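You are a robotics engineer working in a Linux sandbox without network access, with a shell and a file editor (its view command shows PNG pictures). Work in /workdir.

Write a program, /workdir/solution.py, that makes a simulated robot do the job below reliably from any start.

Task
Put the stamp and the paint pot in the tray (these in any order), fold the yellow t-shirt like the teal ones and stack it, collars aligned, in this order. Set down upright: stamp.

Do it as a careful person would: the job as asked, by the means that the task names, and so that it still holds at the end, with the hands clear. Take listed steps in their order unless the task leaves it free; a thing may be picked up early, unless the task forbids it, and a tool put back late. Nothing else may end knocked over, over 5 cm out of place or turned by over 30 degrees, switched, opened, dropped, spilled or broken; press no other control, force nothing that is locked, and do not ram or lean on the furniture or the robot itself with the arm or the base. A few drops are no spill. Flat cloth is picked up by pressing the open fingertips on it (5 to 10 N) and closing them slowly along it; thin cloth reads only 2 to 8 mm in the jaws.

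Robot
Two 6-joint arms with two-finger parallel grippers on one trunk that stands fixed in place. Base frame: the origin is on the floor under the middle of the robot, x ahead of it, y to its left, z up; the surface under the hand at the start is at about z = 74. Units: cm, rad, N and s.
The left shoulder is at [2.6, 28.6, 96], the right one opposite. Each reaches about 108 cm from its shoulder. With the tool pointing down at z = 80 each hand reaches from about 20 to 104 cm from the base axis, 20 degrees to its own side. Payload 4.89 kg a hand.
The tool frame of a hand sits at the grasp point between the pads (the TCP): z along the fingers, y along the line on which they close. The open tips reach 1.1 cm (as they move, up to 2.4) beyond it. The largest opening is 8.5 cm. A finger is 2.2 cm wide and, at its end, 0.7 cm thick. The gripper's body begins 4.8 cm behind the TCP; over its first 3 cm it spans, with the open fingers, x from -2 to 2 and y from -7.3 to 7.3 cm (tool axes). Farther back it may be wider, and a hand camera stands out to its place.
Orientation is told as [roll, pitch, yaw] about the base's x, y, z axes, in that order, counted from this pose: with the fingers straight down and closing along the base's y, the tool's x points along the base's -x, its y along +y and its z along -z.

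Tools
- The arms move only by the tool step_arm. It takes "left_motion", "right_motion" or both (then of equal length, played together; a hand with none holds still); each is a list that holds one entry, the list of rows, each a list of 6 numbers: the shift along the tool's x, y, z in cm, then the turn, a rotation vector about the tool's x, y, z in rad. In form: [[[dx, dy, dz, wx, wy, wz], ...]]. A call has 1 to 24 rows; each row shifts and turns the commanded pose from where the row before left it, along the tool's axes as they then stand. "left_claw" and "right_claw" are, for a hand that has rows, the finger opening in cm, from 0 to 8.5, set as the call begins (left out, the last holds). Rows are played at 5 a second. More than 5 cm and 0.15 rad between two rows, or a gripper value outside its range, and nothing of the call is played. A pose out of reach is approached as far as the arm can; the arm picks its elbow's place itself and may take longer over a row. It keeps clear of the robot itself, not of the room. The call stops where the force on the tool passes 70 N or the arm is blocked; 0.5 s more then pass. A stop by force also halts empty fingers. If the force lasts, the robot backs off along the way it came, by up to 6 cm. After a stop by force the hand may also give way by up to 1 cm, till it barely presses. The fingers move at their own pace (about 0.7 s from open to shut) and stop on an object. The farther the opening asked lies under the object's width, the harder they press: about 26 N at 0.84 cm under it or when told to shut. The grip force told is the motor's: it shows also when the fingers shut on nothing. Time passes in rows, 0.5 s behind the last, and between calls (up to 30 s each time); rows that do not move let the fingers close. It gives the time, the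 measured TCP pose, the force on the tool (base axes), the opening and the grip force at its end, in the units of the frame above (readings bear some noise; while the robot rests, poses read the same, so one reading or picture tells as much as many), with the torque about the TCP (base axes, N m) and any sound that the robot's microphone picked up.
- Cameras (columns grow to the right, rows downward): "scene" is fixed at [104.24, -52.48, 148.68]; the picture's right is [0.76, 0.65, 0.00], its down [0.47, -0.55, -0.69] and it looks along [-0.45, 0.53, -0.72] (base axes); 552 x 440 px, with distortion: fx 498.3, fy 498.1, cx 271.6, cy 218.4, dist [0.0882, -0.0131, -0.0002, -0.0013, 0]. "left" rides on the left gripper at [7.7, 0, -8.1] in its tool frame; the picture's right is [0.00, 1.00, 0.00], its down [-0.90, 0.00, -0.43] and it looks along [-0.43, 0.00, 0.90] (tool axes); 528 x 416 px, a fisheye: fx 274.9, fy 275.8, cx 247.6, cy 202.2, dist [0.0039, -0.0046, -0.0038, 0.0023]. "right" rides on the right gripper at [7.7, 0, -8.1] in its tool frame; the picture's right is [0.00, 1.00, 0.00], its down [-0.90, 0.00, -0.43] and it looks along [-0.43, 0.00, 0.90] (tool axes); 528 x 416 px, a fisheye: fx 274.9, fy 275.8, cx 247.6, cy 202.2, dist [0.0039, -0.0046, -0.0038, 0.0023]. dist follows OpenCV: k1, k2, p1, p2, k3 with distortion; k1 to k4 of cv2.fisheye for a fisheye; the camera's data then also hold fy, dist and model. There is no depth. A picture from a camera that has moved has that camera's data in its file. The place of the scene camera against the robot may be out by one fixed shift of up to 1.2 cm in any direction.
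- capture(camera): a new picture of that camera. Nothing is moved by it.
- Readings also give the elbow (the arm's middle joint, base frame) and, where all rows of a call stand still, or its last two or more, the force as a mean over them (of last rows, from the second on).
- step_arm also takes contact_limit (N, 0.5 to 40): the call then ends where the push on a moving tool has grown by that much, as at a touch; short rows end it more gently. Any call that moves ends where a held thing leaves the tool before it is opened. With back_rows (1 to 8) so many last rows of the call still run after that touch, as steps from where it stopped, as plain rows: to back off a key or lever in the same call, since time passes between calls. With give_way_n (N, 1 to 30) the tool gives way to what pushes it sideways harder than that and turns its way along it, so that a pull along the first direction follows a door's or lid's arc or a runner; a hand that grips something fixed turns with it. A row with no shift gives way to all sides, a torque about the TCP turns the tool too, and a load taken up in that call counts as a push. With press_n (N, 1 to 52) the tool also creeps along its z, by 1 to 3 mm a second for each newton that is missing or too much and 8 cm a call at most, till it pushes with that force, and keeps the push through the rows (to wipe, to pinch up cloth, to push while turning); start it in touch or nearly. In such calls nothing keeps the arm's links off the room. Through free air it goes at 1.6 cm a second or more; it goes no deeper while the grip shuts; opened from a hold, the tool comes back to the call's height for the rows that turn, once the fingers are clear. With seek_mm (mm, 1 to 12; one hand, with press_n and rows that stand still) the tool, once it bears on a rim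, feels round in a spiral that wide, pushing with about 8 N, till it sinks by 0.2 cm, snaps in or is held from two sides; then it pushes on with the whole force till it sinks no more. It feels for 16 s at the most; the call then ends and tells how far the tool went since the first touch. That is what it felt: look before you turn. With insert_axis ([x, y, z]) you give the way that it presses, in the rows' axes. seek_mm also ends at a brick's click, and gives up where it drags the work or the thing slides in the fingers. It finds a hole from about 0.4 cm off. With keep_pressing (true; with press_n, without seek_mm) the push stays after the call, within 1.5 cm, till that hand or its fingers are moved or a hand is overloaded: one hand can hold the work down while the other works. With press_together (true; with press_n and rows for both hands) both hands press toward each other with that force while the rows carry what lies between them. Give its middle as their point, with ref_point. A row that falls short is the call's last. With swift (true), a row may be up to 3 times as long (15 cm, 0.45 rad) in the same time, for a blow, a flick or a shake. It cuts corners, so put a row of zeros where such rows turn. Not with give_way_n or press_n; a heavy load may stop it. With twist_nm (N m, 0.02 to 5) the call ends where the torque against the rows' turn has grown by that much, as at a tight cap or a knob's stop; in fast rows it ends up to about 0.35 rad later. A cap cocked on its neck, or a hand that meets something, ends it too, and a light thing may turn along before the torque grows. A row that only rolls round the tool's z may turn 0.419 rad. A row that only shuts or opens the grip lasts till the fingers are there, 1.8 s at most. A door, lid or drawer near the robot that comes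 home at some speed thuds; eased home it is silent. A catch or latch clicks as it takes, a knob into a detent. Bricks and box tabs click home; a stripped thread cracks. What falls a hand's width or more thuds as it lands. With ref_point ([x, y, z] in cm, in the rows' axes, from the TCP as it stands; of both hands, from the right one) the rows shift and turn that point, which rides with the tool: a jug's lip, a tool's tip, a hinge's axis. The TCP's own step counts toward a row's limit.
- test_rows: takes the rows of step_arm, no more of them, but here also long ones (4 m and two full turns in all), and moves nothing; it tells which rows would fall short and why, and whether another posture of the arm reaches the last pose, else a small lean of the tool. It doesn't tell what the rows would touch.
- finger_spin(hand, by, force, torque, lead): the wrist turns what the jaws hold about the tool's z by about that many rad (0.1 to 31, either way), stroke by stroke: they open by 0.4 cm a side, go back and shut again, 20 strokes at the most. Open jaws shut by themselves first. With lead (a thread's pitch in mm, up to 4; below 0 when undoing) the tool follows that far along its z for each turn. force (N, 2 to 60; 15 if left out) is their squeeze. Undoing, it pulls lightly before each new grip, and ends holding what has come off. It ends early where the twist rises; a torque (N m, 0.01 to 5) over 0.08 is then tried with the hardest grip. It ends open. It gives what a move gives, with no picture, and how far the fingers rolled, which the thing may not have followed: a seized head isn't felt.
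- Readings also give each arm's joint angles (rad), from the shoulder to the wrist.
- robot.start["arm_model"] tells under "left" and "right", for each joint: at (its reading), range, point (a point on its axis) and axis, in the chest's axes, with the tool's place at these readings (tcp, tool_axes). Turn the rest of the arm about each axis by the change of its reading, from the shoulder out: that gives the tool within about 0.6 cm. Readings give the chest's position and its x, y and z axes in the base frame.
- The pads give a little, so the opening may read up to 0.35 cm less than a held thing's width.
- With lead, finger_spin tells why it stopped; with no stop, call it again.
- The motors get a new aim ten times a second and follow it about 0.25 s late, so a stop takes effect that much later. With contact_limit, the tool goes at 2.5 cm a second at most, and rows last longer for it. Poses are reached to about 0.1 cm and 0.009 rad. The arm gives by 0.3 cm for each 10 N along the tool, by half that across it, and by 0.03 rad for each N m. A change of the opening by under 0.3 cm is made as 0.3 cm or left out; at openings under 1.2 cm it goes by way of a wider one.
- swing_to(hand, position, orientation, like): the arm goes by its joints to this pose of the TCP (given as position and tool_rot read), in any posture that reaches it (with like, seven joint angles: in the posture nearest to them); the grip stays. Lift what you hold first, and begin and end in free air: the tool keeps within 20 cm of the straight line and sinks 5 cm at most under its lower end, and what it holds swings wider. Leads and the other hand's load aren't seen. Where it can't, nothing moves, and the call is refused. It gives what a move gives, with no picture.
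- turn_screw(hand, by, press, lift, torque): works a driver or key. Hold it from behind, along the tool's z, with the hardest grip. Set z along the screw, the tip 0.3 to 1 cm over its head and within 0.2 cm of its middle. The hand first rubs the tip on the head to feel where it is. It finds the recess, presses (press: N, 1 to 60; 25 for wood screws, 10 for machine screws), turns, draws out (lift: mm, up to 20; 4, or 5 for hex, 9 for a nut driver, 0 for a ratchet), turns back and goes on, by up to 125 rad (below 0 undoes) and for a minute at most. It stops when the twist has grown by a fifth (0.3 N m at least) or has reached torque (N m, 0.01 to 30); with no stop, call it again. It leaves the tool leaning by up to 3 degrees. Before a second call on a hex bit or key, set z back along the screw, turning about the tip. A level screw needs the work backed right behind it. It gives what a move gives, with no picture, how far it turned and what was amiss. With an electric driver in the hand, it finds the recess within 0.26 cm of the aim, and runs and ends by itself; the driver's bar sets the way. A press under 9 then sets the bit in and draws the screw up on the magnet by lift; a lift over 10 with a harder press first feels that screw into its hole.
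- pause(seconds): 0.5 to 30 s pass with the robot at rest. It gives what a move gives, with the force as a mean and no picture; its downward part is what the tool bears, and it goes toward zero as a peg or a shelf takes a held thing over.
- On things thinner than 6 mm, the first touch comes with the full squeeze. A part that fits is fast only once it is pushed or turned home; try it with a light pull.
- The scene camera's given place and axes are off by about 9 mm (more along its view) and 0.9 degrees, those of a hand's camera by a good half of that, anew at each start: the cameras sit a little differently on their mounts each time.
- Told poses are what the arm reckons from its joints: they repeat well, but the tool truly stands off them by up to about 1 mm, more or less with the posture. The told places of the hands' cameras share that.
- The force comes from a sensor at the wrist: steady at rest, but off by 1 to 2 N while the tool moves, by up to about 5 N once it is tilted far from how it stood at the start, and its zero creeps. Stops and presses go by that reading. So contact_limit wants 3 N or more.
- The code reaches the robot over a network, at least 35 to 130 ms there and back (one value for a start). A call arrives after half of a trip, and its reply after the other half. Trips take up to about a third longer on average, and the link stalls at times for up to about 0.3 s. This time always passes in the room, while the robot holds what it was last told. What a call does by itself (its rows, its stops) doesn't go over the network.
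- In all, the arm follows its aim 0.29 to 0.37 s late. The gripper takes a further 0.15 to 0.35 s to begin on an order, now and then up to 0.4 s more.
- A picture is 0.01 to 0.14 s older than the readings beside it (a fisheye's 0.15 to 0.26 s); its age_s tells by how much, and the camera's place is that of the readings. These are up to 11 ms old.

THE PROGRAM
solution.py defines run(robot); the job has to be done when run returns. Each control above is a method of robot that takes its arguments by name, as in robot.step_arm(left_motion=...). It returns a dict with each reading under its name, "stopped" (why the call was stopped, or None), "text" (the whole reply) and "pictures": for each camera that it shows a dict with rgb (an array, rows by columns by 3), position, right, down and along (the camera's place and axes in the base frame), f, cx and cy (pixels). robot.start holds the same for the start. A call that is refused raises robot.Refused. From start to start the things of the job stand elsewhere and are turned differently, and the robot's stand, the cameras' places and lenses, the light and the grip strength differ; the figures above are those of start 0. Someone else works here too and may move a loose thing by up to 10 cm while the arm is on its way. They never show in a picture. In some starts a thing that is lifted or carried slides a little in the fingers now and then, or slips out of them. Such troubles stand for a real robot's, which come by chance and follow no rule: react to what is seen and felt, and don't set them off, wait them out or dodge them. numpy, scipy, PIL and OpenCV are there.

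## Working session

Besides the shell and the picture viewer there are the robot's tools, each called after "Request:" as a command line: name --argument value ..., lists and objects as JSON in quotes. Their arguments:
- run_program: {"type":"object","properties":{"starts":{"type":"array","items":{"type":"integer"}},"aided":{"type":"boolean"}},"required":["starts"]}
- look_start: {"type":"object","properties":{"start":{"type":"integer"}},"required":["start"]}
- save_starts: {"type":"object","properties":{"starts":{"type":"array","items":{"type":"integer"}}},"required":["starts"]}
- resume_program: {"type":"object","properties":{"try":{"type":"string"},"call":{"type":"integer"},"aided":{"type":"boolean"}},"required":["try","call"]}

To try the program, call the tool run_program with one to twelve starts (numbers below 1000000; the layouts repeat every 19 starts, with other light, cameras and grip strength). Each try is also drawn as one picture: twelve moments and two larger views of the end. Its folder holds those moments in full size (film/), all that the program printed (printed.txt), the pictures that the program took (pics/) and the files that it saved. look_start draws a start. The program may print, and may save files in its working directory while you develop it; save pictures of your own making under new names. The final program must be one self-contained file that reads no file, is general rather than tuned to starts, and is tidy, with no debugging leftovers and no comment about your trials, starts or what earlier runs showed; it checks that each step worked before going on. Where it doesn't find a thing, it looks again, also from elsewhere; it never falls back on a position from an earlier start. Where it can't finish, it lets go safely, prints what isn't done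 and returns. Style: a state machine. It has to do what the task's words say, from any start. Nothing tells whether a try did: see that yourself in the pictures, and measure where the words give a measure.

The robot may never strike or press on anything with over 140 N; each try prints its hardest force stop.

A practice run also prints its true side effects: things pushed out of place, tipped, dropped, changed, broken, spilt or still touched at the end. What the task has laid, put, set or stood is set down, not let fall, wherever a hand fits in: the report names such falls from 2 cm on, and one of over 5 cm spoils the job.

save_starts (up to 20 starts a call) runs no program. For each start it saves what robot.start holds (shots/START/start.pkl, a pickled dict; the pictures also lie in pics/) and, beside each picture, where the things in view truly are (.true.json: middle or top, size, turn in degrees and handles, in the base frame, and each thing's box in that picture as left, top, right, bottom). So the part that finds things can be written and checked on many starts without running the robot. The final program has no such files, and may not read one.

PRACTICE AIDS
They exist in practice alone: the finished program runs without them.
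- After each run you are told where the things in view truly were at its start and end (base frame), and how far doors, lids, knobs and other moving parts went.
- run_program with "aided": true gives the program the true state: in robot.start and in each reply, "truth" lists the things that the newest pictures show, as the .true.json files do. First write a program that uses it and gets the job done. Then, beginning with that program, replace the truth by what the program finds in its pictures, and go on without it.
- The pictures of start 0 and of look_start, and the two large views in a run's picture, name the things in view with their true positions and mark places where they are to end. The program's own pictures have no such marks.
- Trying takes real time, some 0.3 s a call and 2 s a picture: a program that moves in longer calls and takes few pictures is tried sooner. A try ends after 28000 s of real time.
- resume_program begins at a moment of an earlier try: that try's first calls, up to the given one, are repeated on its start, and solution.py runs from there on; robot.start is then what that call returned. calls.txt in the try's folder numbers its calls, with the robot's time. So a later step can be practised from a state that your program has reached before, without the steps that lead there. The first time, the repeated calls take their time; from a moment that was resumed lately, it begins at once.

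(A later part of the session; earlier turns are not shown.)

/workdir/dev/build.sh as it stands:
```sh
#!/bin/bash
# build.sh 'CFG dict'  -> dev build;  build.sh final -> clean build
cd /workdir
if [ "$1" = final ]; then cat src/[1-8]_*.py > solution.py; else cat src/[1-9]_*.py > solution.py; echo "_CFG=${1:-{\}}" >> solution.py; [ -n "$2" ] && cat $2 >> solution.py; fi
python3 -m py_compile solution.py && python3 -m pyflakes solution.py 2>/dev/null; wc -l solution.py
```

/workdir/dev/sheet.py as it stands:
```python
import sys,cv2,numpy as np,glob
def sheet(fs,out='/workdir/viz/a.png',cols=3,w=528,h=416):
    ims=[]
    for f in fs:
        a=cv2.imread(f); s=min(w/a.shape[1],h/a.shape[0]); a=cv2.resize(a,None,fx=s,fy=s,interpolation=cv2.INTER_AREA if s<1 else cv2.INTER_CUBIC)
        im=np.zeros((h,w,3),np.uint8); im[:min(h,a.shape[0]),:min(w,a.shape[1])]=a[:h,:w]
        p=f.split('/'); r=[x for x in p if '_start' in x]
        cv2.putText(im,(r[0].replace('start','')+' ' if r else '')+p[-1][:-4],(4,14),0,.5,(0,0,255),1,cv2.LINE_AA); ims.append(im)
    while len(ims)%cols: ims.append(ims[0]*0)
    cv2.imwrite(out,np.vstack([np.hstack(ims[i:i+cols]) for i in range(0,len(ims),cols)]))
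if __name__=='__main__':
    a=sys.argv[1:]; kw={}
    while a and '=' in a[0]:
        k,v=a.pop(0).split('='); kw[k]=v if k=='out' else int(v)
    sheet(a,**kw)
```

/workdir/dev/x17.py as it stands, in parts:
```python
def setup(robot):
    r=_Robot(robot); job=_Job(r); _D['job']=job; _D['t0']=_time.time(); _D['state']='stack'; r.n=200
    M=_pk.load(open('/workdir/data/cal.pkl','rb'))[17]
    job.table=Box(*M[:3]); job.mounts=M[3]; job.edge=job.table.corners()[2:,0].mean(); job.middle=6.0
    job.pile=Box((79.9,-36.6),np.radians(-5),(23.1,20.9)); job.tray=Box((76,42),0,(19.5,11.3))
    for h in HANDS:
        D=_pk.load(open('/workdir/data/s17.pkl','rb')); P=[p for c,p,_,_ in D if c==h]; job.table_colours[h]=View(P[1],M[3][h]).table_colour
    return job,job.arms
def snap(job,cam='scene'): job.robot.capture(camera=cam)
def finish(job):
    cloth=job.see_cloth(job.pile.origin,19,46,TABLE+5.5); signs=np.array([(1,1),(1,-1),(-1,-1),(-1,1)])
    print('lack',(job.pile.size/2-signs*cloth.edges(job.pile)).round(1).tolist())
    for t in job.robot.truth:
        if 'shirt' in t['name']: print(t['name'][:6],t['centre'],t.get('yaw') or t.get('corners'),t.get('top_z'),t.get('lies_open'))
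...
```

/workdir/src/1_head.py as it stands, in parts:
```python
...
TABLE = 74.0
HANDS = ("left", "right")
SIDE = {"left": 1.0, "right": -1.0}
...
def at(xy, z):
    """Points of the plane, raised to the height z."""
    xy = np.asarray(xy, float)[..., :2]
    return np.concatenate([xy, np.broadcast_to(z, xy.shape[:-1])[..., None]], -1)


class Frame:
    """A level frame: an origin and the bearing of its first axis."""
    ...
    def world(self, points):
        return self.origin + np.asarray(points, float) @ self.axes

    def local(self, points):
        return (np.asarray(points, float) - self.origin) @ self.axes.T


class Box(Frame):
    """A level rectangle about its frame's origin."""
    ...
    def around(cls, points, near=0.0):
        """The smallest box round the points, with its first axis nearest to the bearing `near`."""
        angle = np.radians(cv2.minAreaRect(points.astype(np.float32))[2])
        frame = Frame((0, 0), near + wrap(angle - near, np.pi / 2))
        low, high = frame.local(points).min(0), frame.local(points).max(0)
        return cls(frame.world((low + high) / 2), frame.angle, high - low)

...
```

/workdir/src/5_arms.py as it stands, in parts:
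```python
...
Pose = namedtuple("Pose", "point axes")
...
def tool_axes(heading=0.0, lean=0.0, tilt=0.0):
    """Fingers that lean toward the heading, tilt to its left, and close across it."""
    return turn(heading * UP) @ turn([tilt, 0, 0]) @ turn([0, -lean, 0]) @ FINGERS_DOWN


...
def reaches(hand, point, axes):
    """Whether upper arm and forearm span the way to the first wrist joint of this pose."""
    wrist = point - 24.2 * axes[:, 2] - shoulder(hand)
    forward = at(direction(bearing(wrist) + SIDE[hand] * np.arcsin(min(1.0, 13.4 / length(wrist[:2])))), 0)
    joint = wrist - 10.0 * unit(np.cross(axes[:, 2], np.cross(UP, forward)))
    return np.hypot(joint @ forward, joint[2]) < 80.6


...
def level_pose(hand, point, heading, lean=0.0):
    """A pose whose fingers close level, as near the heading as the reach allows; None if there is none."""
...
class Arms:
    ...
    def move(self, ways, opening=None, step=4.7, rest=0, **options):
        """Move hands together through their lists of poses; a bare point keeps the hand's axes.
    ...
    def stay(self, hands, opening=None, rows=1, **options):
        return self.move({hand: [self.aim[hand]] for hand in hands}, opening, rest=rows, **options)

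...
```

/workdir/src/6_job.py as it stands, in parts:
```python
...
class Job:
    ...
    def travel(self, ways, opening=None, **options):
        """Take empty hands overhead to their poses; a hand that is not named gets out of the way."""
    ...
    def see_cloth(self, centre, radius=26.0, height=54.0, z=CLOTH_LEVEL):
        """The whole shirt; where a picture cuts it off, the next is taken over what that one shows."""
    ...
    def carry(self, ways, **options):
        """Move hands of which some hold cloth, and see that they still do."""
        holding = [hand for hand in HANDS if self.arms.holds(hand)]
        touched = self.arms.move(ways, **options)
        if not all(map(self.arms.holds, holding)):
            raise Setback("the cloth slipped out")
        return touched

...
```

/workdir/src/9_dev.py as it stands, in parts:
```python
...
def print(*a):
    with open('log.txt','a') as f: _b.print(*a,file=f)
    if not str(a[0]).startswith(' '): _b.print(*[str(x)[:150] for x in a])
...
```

```bash
cd /workdir; for s in 17 1 0 9 13 11; do echo "--- $s"; ls runs/020_start$s/c*.png | xargs -n1 basename | tr '\n' ' '; echo; grep -E "==|drape|^[a-z]" runs/020_start$s/log.txt | cut -c1-150 | grep -v "put_away\|check_tray\|survey"; done
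```

```text
--- 17
c037_gather.png c043_gather.png c050_gather.png c060_inspect.png c077_gather.png c079_gather.png c081_gather.png c083_gather.png c085_gather.png c087_gather.png c089_gather.png c091_gather.png c093_gather.png c095_gather.png c097_gather.png c099_gather.png c101_gather.png c103_gather.png c105_gather.png c107_gather.png c109_gather.png c111_gather.png c113_gather.png c115_gather.png c117_gather.png c119_gather.png c121_gather.png c123_gather.png c125_gather.png c127_gather.png c129_gather.png c131_gather.png 
 == make_room @35 t=60 real 79
 == gather @35 t=60 real 79
 == inspect @58 t=119 real 545
   drape (array([12.5, 25. ]), array([ 43.7, -17.2])) match 0.93 span 50.9
 == lay_again @60 t=123 real 555
lay_again: the cloth slipped out
 == make_room @75 t=169 real 860
 == gather @75 t=169 real 860
gather: the yellow t-shirt is not seen whole
 == make_room @83 t=181 real 876
 == gather @83 t=181 real 876
gather: the yellow t-shirt is not seen whole
 == make_room @91 t=192 real 892
 == gather @91 t=192 real 892
gather: the yellow t-shirt is not seen whole
 == make_room @99 t=204 real 911
 == gather @99 t=204 real 911
gather: the yellow t-shirt is not seen whole
 == make_room @107 t=215 real 928
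 == gather @107 t=215 real 928
gather: the yellow t-shirt is not seen whole
 == make_room @115 t=226 real 944
 == gather @115 t=226 real 944
gather: the yellow t-shirt is not seen whole
 == make_room @123 t=237 real 961
 == gather @123 t=237 real 961
gather: the yellow t-shirt is not seen whole
 == make_room @131 t=249 real 979
 == end t=249 real 979
--- 1
c037_gather.png c043_gather.png c050_gather.png c060_inspect.png c075_inspect.png c085_inspect.png c087_gather.png c093_gather.png c100_gather.png c110_inspect.png c112_gather.png c118_gather.png c125_gather.png c135_inspect.png c137_gather.png c143_gather.png c150_gather.png c160_inspect.png c170_inspect.png c180_inspect.png c190_inspect.png c192_gather.png c198_gather.png c205_gather.png c215_inspect.png c225_inspect.png 
 == make_room @35 t=64 real 84
 == gather @35 t=64 real 84
 == inspect @58 t=126 real 515
   drape (array([12.5, 25. ]), array([ 43.7, -17.2])) match 0.94 span 53.8
 == lay_again @60 t=130 real 524
 == inspect @73 t=166 real 727
   drape (array([12.5, 25. ]), array([ 47.3, -13.8])) match 0.76 span 53.5
 == lay_again @75 t=170 real 732
 == inspect @83 t=195 real 858
inspect: the shirt was not held by two far points
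 == make_room @85 t=199 real 864
 == gather @85 t=199 real 864
 == inspect @108 t=260 real 1252
   drape (array([19.5, 20. ]), array([ 19.5, -20. ])) match 0.84 span 41.7
 == gather @110 t=263 real 1265
 == inspect @133 t=319 real 1536
   drape (array([12.5, 25. ]), array([ 12.5, -25. ])) match 0.94 span 49.6
 == gather @135 t=323 real 1540
 == inspect @158 t=380 real 1814
   drape (array([10.1, 22.4]), array([ 32.9, -17. ])) match 0.87 span 46.3
 == lay_again @160 t=384 real 1821
 == inspect @168 t=407 real 1928
   drape (array([12.5, 25. ]), array([47.3, 13.8])) match 0.94 span 37.7
 == lay_again @170 t=411 real 1933
 == inspect @178 t=433 real 2062
   drape (array([47.3, -3.4]), array([47.3, 17.2])) match 0.88 span 21.1
 == lay_again @180 t=437 real 2067
 == inspect @188 t=464 real 2219
   drape (array([12.5, 25. ]), array([ 10.1, -22.4])) match 0.95 span 47.2
 == gather @190 t=468 real 2225
 == inspect @213 t=527 real 2527
   drape (array([ 5.2, 17.2]), array([ 43.7, -17.2])) match 0.94 span 49.5
 == lay_again @215 t=531 real 2536
 == inspect @223 t=552 real 2638
   drape (array([ 7.6, 19.8]), array([  7.6, -19.8])) match 0.86 span 34.2
 == lay_again @225 t=556 real 2643
 == inspect @233 t=578 real 2741
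 == end t=581 real 2744
--- 0
c045_gather.png c051_gather.png c058_gather.png c068_inspect.png c078_inspect.png c088_inspect.png c090_gather.png c096_gather.png c103_gather.png c113_inspect.png c123_inspect.png c125_gather.png c131_gather.png c138_gather.png c148_inspect.png c158_inspect.png c161_gather.png c167_gather.png c174_gather.png c184_inspect.png c194_inspect.png c204_inspect.png c214_inspect.png 
 == make_room @35 t=63 real 84
 == make_room @43 t=81 real 106
 == gather @43 t=81 real 106
 == inspect @66 t=145 real 644
   drape (array([10.1, 22.4]), array([ 43.7, -17.2])) match 0.91 span 50.3
 == lay_again @68 t=149 real 649
 == inspect @76 t=177 real 804
   drape (array([12.5, 25. ]), array([ 12.5, -25. ])) match 0.92 span 51.5
 == lay_again @78 t=181 real 810
 == inspect @86 t=206 real 936
   drape (array([43.7, 17.2]), array([ 5.2, 17.2])) match 0.94 span 39.7
 == gather @88 t=210 real 954
 == inspect @111 t=270 real 1243
   drape (array([47.3, 10.3]), array([ 1.3, -8.6])) match 0.92 span 48.4
 == lay_again @113 t=274 real 1250
 == inspect @121 t=297 real 1365
   drape (array([47.3, 13.8]), array([ 7.6, 19.8])) match 0.93 span 40.4
 == gather @123 t=301 real 1371
 == inspect @146 t=361 real 1639
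   drape (array([ 25.7, -17. ]), array([12.5, 25. ])) match 0.88 span 36.9
 == lay_again @148 t=365 real 1643
 == inspect @156 t=389 real 1766
   drape (array([ 18.5, -16.9]), array([16. , 22.5])) match 0.80 span 36.9
 == lay_again @158 t=393 real 1777
lay_again: the left hand fell short of its goal
 == make_room @159 t=397 real 1780
 == gather @159 t=397 real 1780
 == inspect @182 t=458 real 2095
   drape (array([ 43.7, -17.2]), array([10.1, 22.4])) match 0.91 span 50.9
 == lay_again @184 t=462 real 2099
 == inspect @192 t=489 real 2265
   drape (array([12.5, 25. ]), array([ 47.3, -13.8])) match 0.75 span 53.3
 == lay_again @194 t=493 real 2270
 == inspect @202 t=518 real 2395
   drape (array([10.1, 22.4]), array([ 47.3, -17.2])) match 0.92 span 55.6
 == lay_again @204 t=522 real 2401
 == inspect @212 t=551 real 2550
   drape (array([ 47.3, -13.8]), array([12.5, 25. ])) match 0.75 span 53.0
 == lay_again @214 t=555 real 2557
 == inspect @222 t=585 real 2704
 == end t=587 real 2706
--- 9
c037_gather.png c043_gather.png c050_gather.png c060_inspect.png c070_inspect.png c072_gather.png c078_gather.png c085_gather.png c095_inspect.png c105_inspect.png c115_inspect.png c117_gather.png c123_gather.png c130_gather.png c140_inspect.png c142_gather.png c148_gather.png c155_gather.png c160_gather.png c166_gather.png c173_gather.png c183_inspect.png c193_inspect.png c203_inspect.png c213_inspect.png 
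 == make_room @35 t=67 real 98
 == gather @35 t=67 real 98
 == inspect @58 t=126 real 512
   drape (array([ 47.3, -13.8]), array([ 7.6, 19.8])) match 0.93 span 47.1
 == lay_again @60 t=130 real 518
 == inspect @68 t=159 real 685
   drape (array([ 5.2, 17.2]), array([  5.2, -17.2])) match 0.89 span 34.5
 == gather @70 t=163 real 691
 == inspect @93 t=223 real 1027
   drape (array([ 47.3, -13.8]), array([12.5, 25. ])) match 0.94 span 45.6
 == lay_again @95 t=227 real 1038
 == inspect @103 t=257 real 1182
   drape (array([ 47.3, -17.2]), array([16. , 22.5])) match 0.78 span 52.5
 == lay_again @105 t=261 real 1186
 == inspect @113 t=291 real 1330
inspect: the shirt was not held by two far points
 == make_room @115 t=295 real 1336
 == gather @115 t=295 real 1336
 == inspect @138 t=353 real 1623
   drape (array([ 47.3, -17.2]), array([12.5, 25. ])) match 0.94 span 52.1
 == gather @140 t=357 real 1628
gather: the left hand fell short of its goal
letting go: the right hand fell short of its goal
 == make_room @157 t=398 real 1793
 == gather @157 t=398 real 1793
gather: a move was stopped: stopped in row 2 (right hand): the force on the tool passed its limit at 70 N (the readings are from after the stop); the 
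 == make_room @158 t=399 real 1802
 == gather @158 t=399 real 1802
 == inspect @181 t=458 real 2165
   drape (array([ 40.1, -17.1]), array([ 5.2, 17.2])) match 0.79 span 43.6
 == lay_again @183 t=461 real 2171
 == inspect @191 t=488 real 2335
   drape (array([12.5, 25. ]), array([ 12.5, -25. ])) match 0.93 span 50.4
 == lay_again @193 t=492 real 2340
 == inspect @201 t=518 real 2454
   drape (array([47.3, 13.8]), array([ 7.6, 19.8])) match 0.94 span 40.9
 == lay_again @203 t=522 real 2459
 == inspect @211 t=550 real 2601
   drape (array([47.3, 13.8]), array([19.5, 20. ])) match 0.82 span 29.8
 == lay_again @213 t=554 real 2608
 == inspect @221 t=581 real 2743
 == end t=585 real 2746
--- 13
c037_gather.png c043_gather.png c051_gather.png c062_inspect.png c072_inspect.png c074_gather.png c080_gather.png c088_gather.png c098_inspect.png c100_gather.png c106_gather.png c113_gather.png c124_inspect.png c135_inspect.png c137_gather.png c143_gather.png c150_gather.png c160_inspect.png c171_inspect.png c186_inspect.png c196_inspect.png c198_gather.png c204_gather.png c212_gather.png c223_inspect.png 
 == make_room @35 t=62 real 78
 == gather @35 t=62 real 78
 == inspect @59 t=125 real 538
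   drape (array([47.3, 13.8]), array([  2.6, -11.4])) match 0.83 span 46.1
 == lay_again @62 t=130 real 549
 == inspect @70 t=162 real 728
   drape (array([16. , 22.5]), array([ 47.3, -17.2])) match 0.75 span 52.4
 == gather @72 t=166 real 735
 == inspect @96 t=229 real 1069
   drape (array([ 47.3, -17.2]), array([10.1, 22.4])) match 0.92 span 55.3
 == gather @98 t=233 real 1074
 == inspect @121 t=293 real 1382
   drape (array([ 5.2, 17.2]), array([ 47.3, -17.2])) match 0.84 span 48.1
 == lay_again @124 t=298 real 1390
 == inspect @132 t=323 real 1522
   drape (array([ 0. , -5.7]), array([12.5, 25. ])) match 0.85 span 30.2
 == gather @135 t=328 real 1529
 == inspect @158 t=392 real 1839
   drape (array([  3.9, -14.3]), array([47.3, 17.2])) match 0.86 span 51.8
 == lay_again @160 t=396 real 1846
 == inspect @168 t=420 real 1981
   drape (array([  2.6, -11.4]), array([10.1, 22.4])) match 0.95 span 35.5
 == lay_again @171 t=425 real 1995
 == inspect @184 t=462 real 2236
   drape (array([12.5, 25. ]), array([ 12.5, -25. ])) match 0.90 span 50.5
 == lay_again @186 t=466 real 2242
 == inspect @194 t=495 real 2379
   drape (array([47.3, 13.8]), array([ 5.2, 17.2])) match 0.91 span 42.1
 == gather @196 t=499 real 2386
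 == inspect @220 t=561 real 2688
   drape (array([ 40.1, -17.1]), array([ 5.2, 17.2])) match 0.91 span 46.5
 == lay_again @223 t=566 real 2694
 == inspect @231 t=587 real 2822
 == end t=589 real 2827
--- 11
c045_gather.png c051_gather.png c059_gather.png c069_inspect.png c079_inspect.png c081_gather.png c087_gather.png c094_gather.png c104_inspect.png c114_inspect.png c124_inspect.png c134_inspect.png c136_fold_sides.png c150_fold_sides.png c164_fold_half.png c172_fold_half.png c183_stack.png c200_check_stack.png c208_check_stack.png c216_check_stack.png c224_check_stack.png 
 == make_room @35 t=60 real 77
 == gather @43 t=78 real 97
 == inspect @67 t=133 real 502
   drape (array([ 47.3, -13.8]), array([ 3.9, 14.3])) match 0.91 span 43.9
 == lay_again @69 t=137 real 511
 == inspect @77 t=163 real 675
   drape (array([47.3, -6.9]), array([40.1, 17.1])) match 0.79 span 23.3
 == gather @79 t=167 real 684
 == inspect @102 t=223 real 1007
   drape (array([ 43.7, -17.2]), array([10.1, 22.4])) match 0.91 span 47.8
 == lay_again @104 t=227 real 1014
 == inspect @112 t=254 real 1156
   drape (array([12.5, 25. ]), array([  7.6, -19.8])) match 0.97 span 46.1
 == lay_again @114 t=258 real 1161
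 == inspect @122 t=282 real 1274
   drape (array([40.1, 17.1]), array([ 7.6, 19.8])) match 0.88 span 33.3
 == lay_again @124 t=286 real 1279
 == inspect @132 t=307 real 1388
   drape (array([47.3, 17.2]), array([ 47.3, -13.8])) match 0.93 span 27.6
 == fold_sides @134 t=311 real 1394
 == fold_half @162 t=365 real 1608
 == stack @179 t=410 real 1826
 == check_stack @198 t=456 real 2073
 == check_stack @206 t=470 real 2147
 == check_stack @214 t=488 real 2244
 == check_stack @222 t=504 real 2330
 == end t=510 real 2337
```

```bash
cd /workdir; python3 dev/sheet.py cols=5 w=380 h=330 runs/020_start{17,1,0,9,13,11}/c*_inspect.png
```

```text
(no output)
```

View /workdir/viz/a.png

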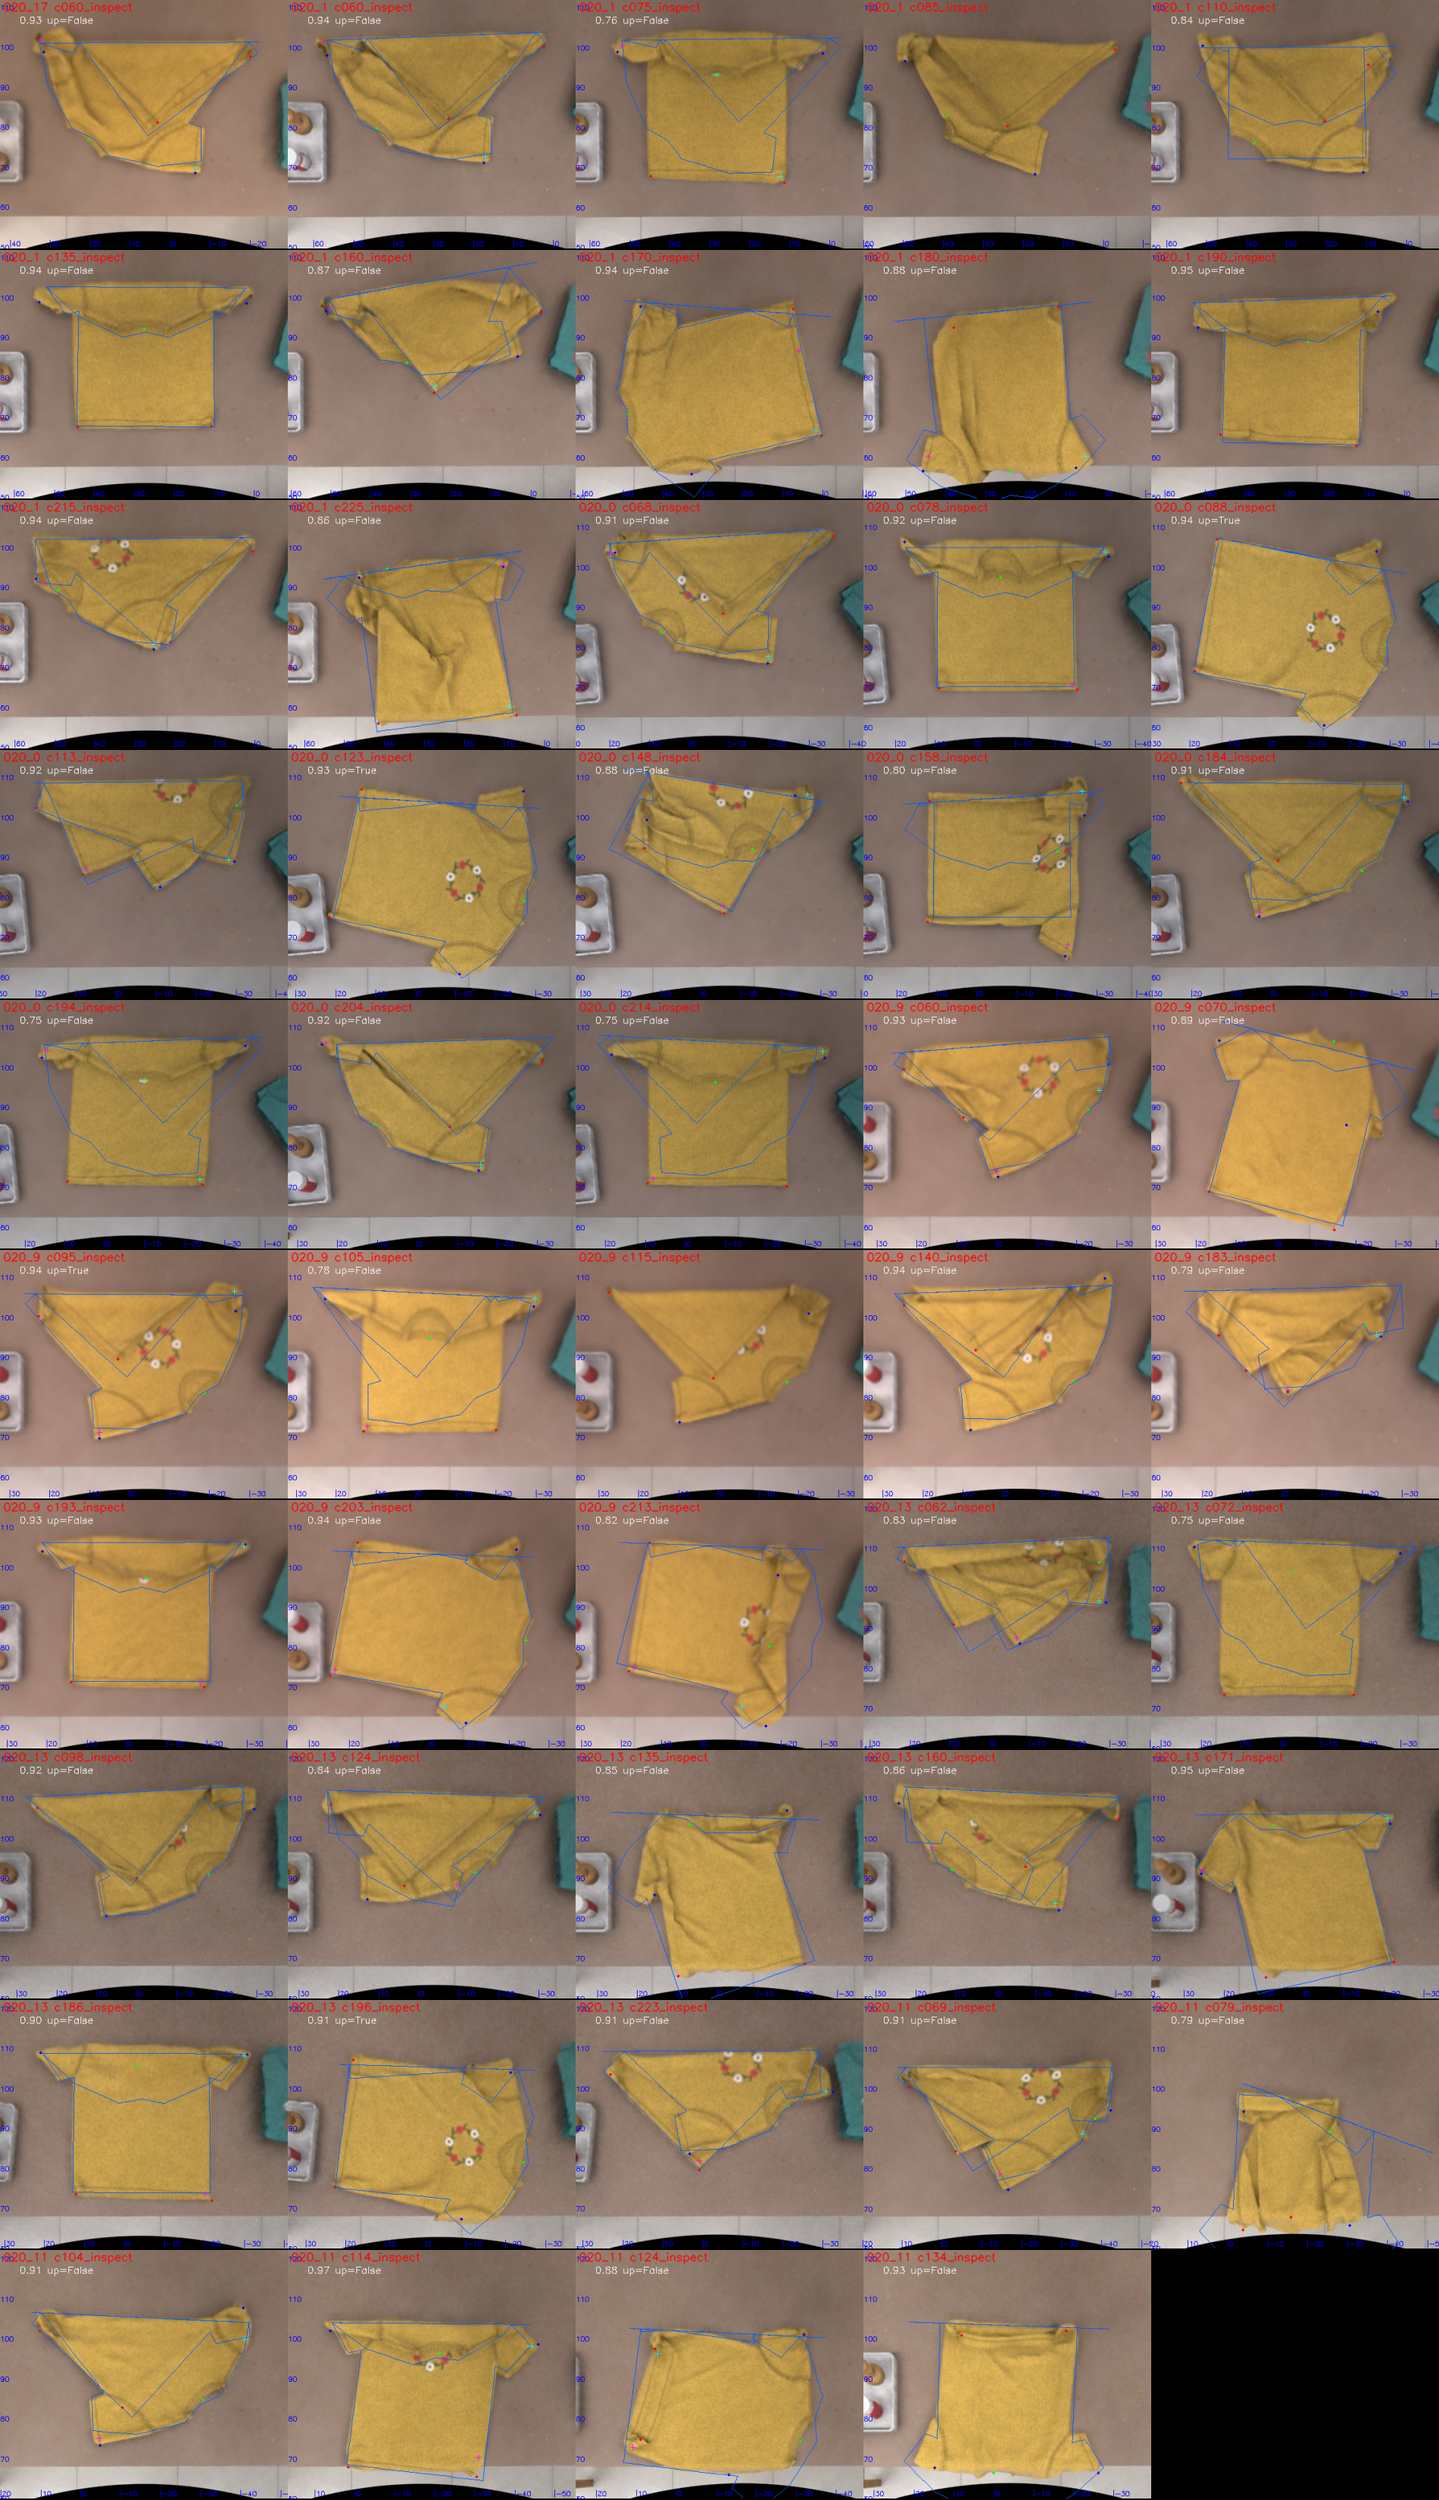

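```bash
cd /workdir; python3 dev/sheet.py cols=3 w=500 h=430 runs/025_start17/c202_stack.png runs/025_start17/c212_stack.png runs/025_start17/pics/*scene* runs/020_start11/c136_fold_sides.png runs/020_start11/c150_fold_sides.png runs/020_start11/c164_fold_half.png runs/020_start11/c172_fold_half.png runs/020_start11/c183_stack.png ; grep -h -B3 -A1 "TEXT" runs/020_start0/log.txt runs/020_start9/log.txt | cut -c1-420; cat runs/025_start17/log.txt | cut -c1-220
```

```text
 == lay_again @158 t=393 real 1777
   pinch {'left': array([ 68.3, -22.7]), 'right': array([106.7, -26.4])}
  #159 [397 +3.9 r3] l [ 68.2 -22.4  89.3] F[ 0.   0.3 -0.5] g4.0 r [ 99.5 -26.   89. ] F[-1.9  0.1  0.2] g4.0 
   TEXT ['left hand out of reach, approached as far as the arm can: row 12 (row 12: the arm would meet the other arm; short by 0.4 cm and 0.0 rad)']
lay_again: the left hand fell short of its goal
--
   cloth c155_gather.png area 390 whole False print 0 cam [ 71.2   5.8 115.7]
   pinch {'left': array([81.8, -9. ])}
  #156 [397 +2.4 r8] l [81.4 -8.2 89.8] F[0.3 0.1 0. ] g4.04 
   TEXT ['left hand out of reach, approached as far as the arm can: row 5 (row 5: joint 3 at its end (1 is at the shoulder); short by 1.2 cm and 0.0 rad)']
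gather: the left hand fell short of its goal
  #157 [398 +1.4 r7] r [ 85.1 -17.5  94. ] F[ 48.3 -32.2  17.8] g0.36 
   TEXT ['right hand out of reach, approached as far as the arm can: row 3 (row 3: the arm would meet the other arm; short by 0.4 cm and 0.0 rad)']
letting go: the right hand fell short of its goal
  #201 [219 +3.6 r2] l [ 77.9   6.1 109.8] F[ 0.3 -0.3  0.3] g8.5 r [ 56. -28. 106.] F[-0.2 -0.4  0.4] g8.5 
   truth {'centre': [76.3, 5.6, 75.3], 'corners': [[86.9, 16.7, 74.2], [65.3, 15.9, 75.9], [66.0, -6.3, 75.9], [87.9, -4.1, 75.0]], 'top_z': 77.6, 'lies_open': 0.29}
   teal [79.5, -36.1, 77.1] -94.0 [21.5, 24.4, 2.1]
   teal [80.4, -37.3, 75.0] -97.0 [21.5, 24.4, 2.1]
   cloth c202_stack.png area 501 whole True print 15 cam [ 70.9   5.7 117. ]
packet [76.9  5.8] [24.5 22.4] 4.92710733413696
  #203 [222 +3.5 r6] l [75.9 15.9 77.2] F[-1.  -0.6  5.6] g5.03 r [77.8 -4.6 77. ] F[ 0.6 -0.1  2.4] g5.03 
  #204 [224 +1.3 r9] l [76.  16.  77.1] F[-1.7 -0.4  6.4] g5.03 r [77.9 -4.6 76.8] F[ 0.2 -0.6  5.2] g5.03 press_n 
  #205 [226 +1.8 r14] l [76.  14.9 77.3] F[0.1 0.5 7.6] g0.31 r [77.8 -3.4 77.2] F[ 0.3 -2.1  8. ] g0.39 press_n 
  #206 [227 +1.5 r10] l [76.1 14.7 87.1] F[-0.7 -1.3  1. ] g0.31 r [77.8 -3.3 87. ] F[-0.1  0.4 -0.2] g0.35 
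  #208 [232 +5.5 r41] l [ 80.5 -27.7  81.5] F[-1.7 -1.2  3.6] g0.31 r [ 79.2 -45.9  81.5] F[-1.   0.1  2.5] g0.35 
  #209 [234 +1.5 r11] l [ 80.6 -27.6  81.4] F[-0.5  0.   3.2] g3.51 r [ 79.2 -45.9  81.4] F[-0.4 -1.2  1.9] g3.47 
  #210 [235 +1.2 r7] l [ 78.8 -25.3  85.3] F[-0.1 -1.2  1.2] g3.51 r [ 79.1 -47.4  86. ] F[ 0.4 -0.2  0.1] g3.47 
  #211 [239 +3.6 r2] l [ 56.1  19.9 105.7] F[ 0.1 -0.1  0.5] g3.51 r [ 84.1 -36.6 111. ] F[ 0.1 -0.4  0.9] g8.5 
   truth {'centre': [79.5, -36.6, 79.6], 'corners': [[72.5, -24.0, 79.9], [67.3, -45.2, 79.5], [87.4, -49.2, 77.8], [91.3, -28.0, 79.2]], 'top_z': 82.4, 'lies_open': 0.27}
   teal [79.5, -36.1, 77.1] -94.0 [21.5, 24.4, 2.1]
   teal [80.4, -37.3, 75.0] -97.0 [21.5, 24.4, 2.1]
   cloth c212_stack.png area 470 whole True print 15 cam [ 77.1 -36.8 119.9]
lack [[0.3, -0.1], [0.8, -1.2], [0.0, 0.3], [1.7, -1.9]]
yellow [79.5, -36.6, 79.6] [[72.5, -24.0, 79.9], [67.3, -45.2, 79.5], [87.4, -49.2, 77.8], [91.3, -28.0, 79.2]] 82.4 0.27
folded [79.5, -36.1, 77.1] -94.0 None None
folded [80.4, -37.3, 75.0] -97.0 None NoneTraceback (most recent call last):
  File "/workdir/dev/sheet.py", line 15, in <module>
    sheet(a,**kw)
    ~~~~~^^^^^^^^
  File "/workdir/dev/sheet.py", line 5, in sheet
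    a=cv2.imread(f); s=min(w/a.shape[1],h/a.shape[0]); a=cv2.resize(a,None,fx=s,fy=s,interpolation=cv2.INTER_AREA if s<1 else cv2.INTER_CUBIC)
                             ^^^^^^^
AttributeError: 'NoneType' object has no attribute 'shape'
```

View /workdir/viz/a.png

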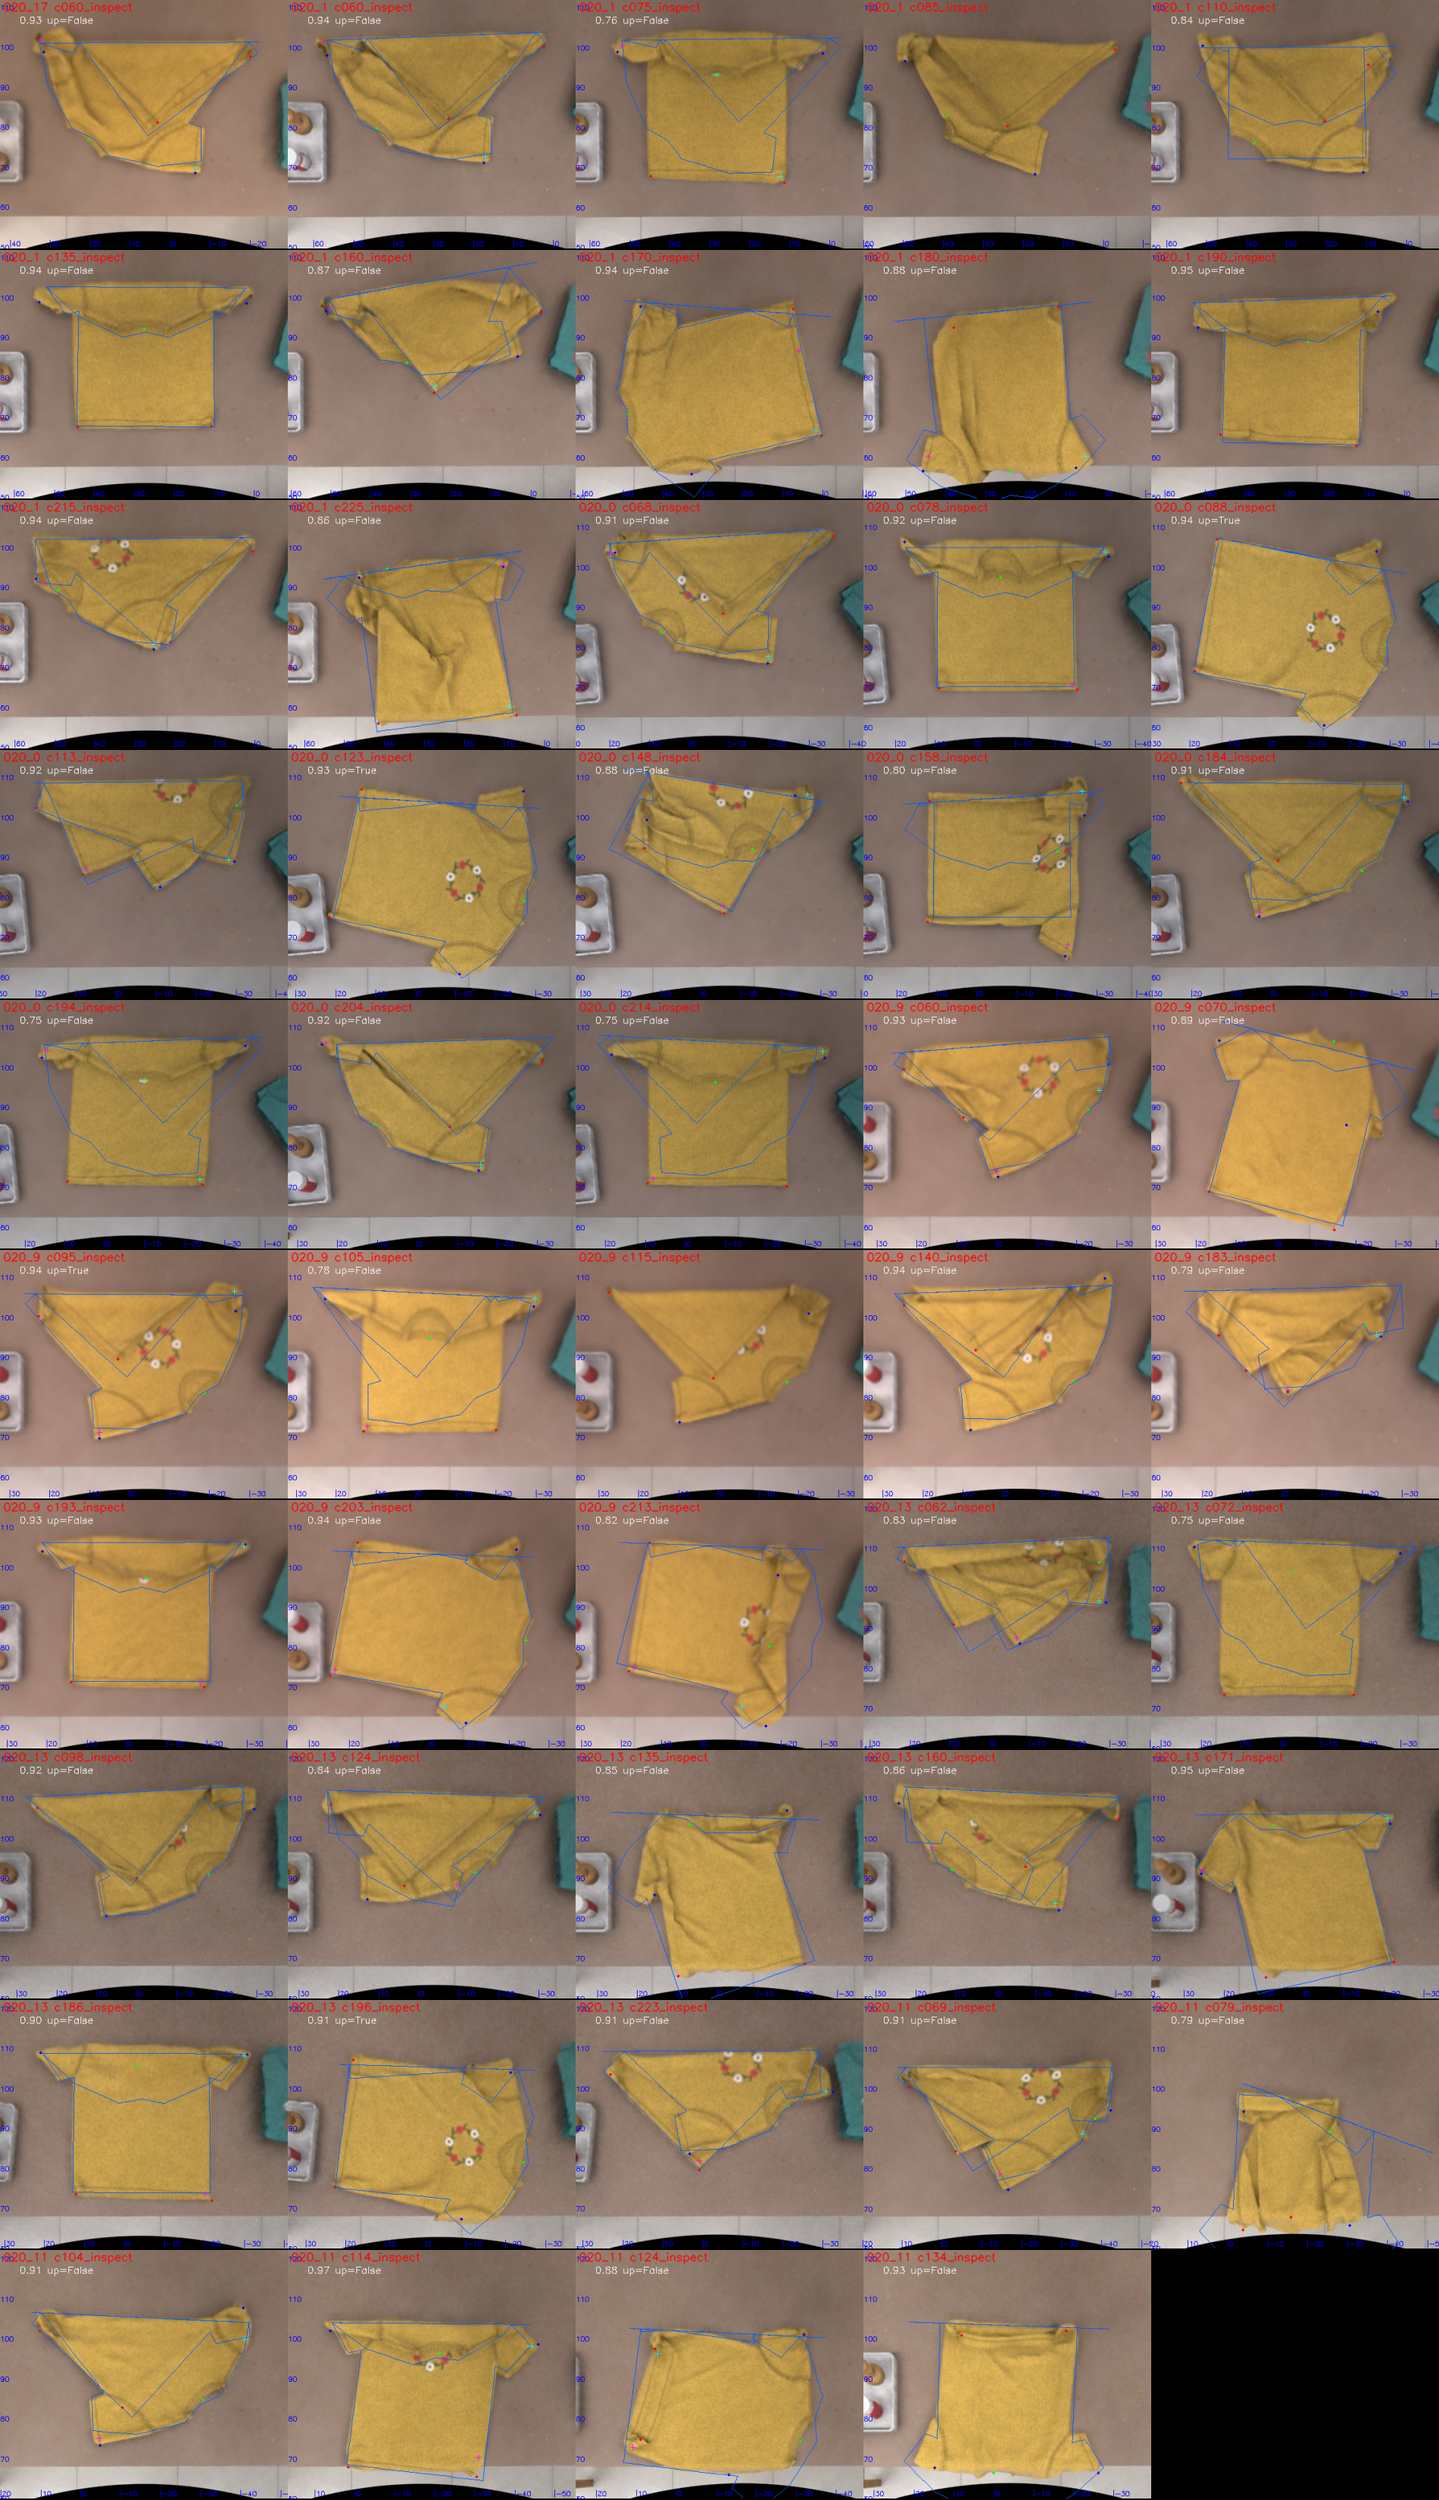

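```bash
cd /workdir; ls runs/025_start17/pics | tail -4; python3 dev/sheet.py out=/workdir/viz/b.png cols=4 w=380 h=330 runs/025_start17/c202_stack.png runs/025_start17/c212_stack.png runs/020_start11/c136_fold_sides.png runs/020_start11/c150_fold_sides.png runs/020_start11/c164_fold_half.png runs/020_start11/c172_fold_half.png runs/020_start11/c183_stack.png runs/025_start17/film.png
```

```text
153_scene.json
153_scene.png
158_right.json
158_right.png
```

View /workdir/viz/b.png

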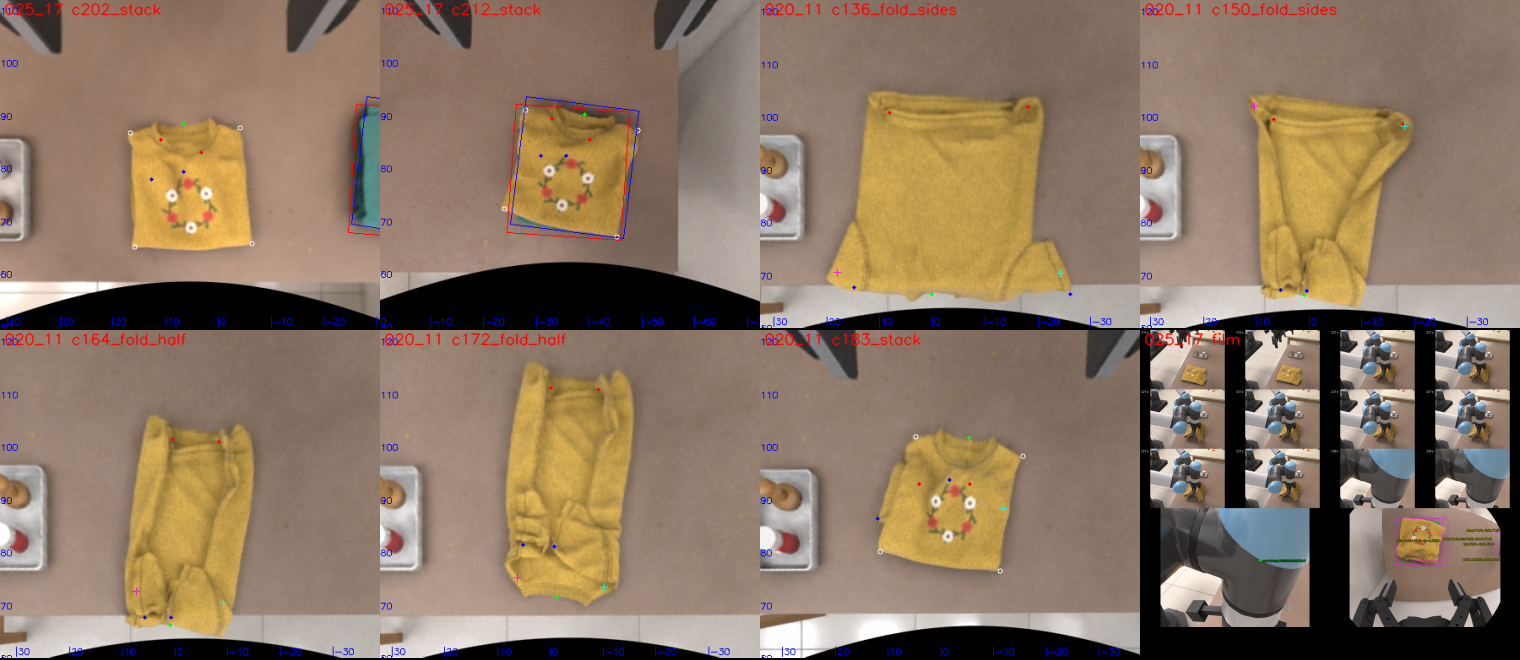

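```bash
cd /workdir; cat >> dev/x17.py <<'EOF'
def ham2(robot,lean,tilt,lay,S=0.0,inset=1.0,opening=5.0,inward=1.2,slack=0.0,gap=2.2,lift=((0,11),)):
    job,arms=setup(robot); pile=job.pile
    cloth=job.see_cloth((76,6),17,44,TABLE+1.8); packet=Box.around(cloth.points); print('packet',packet.origin,packet.size,np.degrees(packet.angle))
    st=np.arange(-8,8.1,2); sl,off=np.polyfit(st,cloth.sides(packet,st).mean(1),1); 
    cw=Frame(packet.origin,packet.angle+np.pi/2); s2,o2=np.polyfit(st,cloth.sides(cw,st)[:,1],1); print('slopes',np.degrees(sl),np.degrees(s2))
    packet=Box(packet.world((0,off)),packet.angle+(sl+s2)/2,packet.size)
    sides=dict(zip(HANDS[::-1],cloth.sides(packet,[S])[0]))
    loc={h:np.array([S,sides[h]-inset*SIDE[h]]) for h in HANDS}
    def pose(h,f,xy,z,t):
        ax=tool_axes(f.angle,lean,-SIDE[h]*t); return Pose(at(f.world(xy),TABLE+z)-2.2*ax[:,2],ax)
    job.travel({h:[pose(h,packet,loc[h],1.2,0)] for h in HANDS},opening); arms.stay(HANDS,rows=3,press_n=7)
    arms.move({h:[arms.aim[h].point,arms.aim[h].point-at(inward*SIDE[h]*packet.axes[1],0)] for h in HANDS},0,step=inward/6,press_n=7)
    loc={h:packet.local((arms.aim[h].point+2.2*arms.aim[h].axes[:,2])[:2]) for h in HANDS}; print(' loc',loc)
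    P=lambda f,*zs:{h:[pose(h,f,loc[h]+(x,-slack*SIDE[h]),z,tilt) for x,z in zs] for h in HANDS}
    print('reach',[reaches('left',*p) for p in P(pile,*lay)['left']])
    job.carry(P(packet,*lift),step=3); snap(job)
    job.carry(P(pile,*lay),step=3)
    arms.stay(HANDS,gap)
    arms.move({h:[arms.aim[h].point+at(2.5*SIDE[h]*pile.axes[1],0.3),arms.aim[h].point+at(3.5*SIDE[h]*pile.axes[1],4)] for h in HANDS},step=1.5)
    finish(job); return job
EOF
cat dev/x17.py > /tmp/e1.py; cat >> /tmp/e1.py <<'EOF'
def run(robot):
    job=ham2(robot,0.5,0.9,((-2,11.5),(0,8.5),(4.5,6.4),(-1,5.9),(0,5.9)))
    arms=job.arms
    def test(goals):
        o={}
        for h,g in goals.items():
            a=arms.aim[h]; rows=[]
            for b in g:
                rows.append([*(a.axes.T @ (b.point - a.point)), *Rotation.from_matrix(a.axes.T @ b.axes).as_rotvec()]); a=b
            o[h+'_motion']=[np.array(rows).tolist()]
        return robot.test_rows(**o)
    for l,r in (((102,17),(75,21)),((102,17),(75,35)),((68.3,-22.7),(106.7,-26.4))):
        G={h:[level_pose(h,at(p,TABLE+15),0.0),level_pose(h,at(p,TABLE+3),0.0)] for h,p in zip(HANDS,(l,r))}
        try: o=test(G); print(' test',l,r,{k:v for k,v in o.items() if k!='pictures'})
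        except Exception as e: print(' test',l,r,repr(e))
EOF
dev/build.sh "{}" /tmp/e1.py
```

```text
1499 solution.py
```

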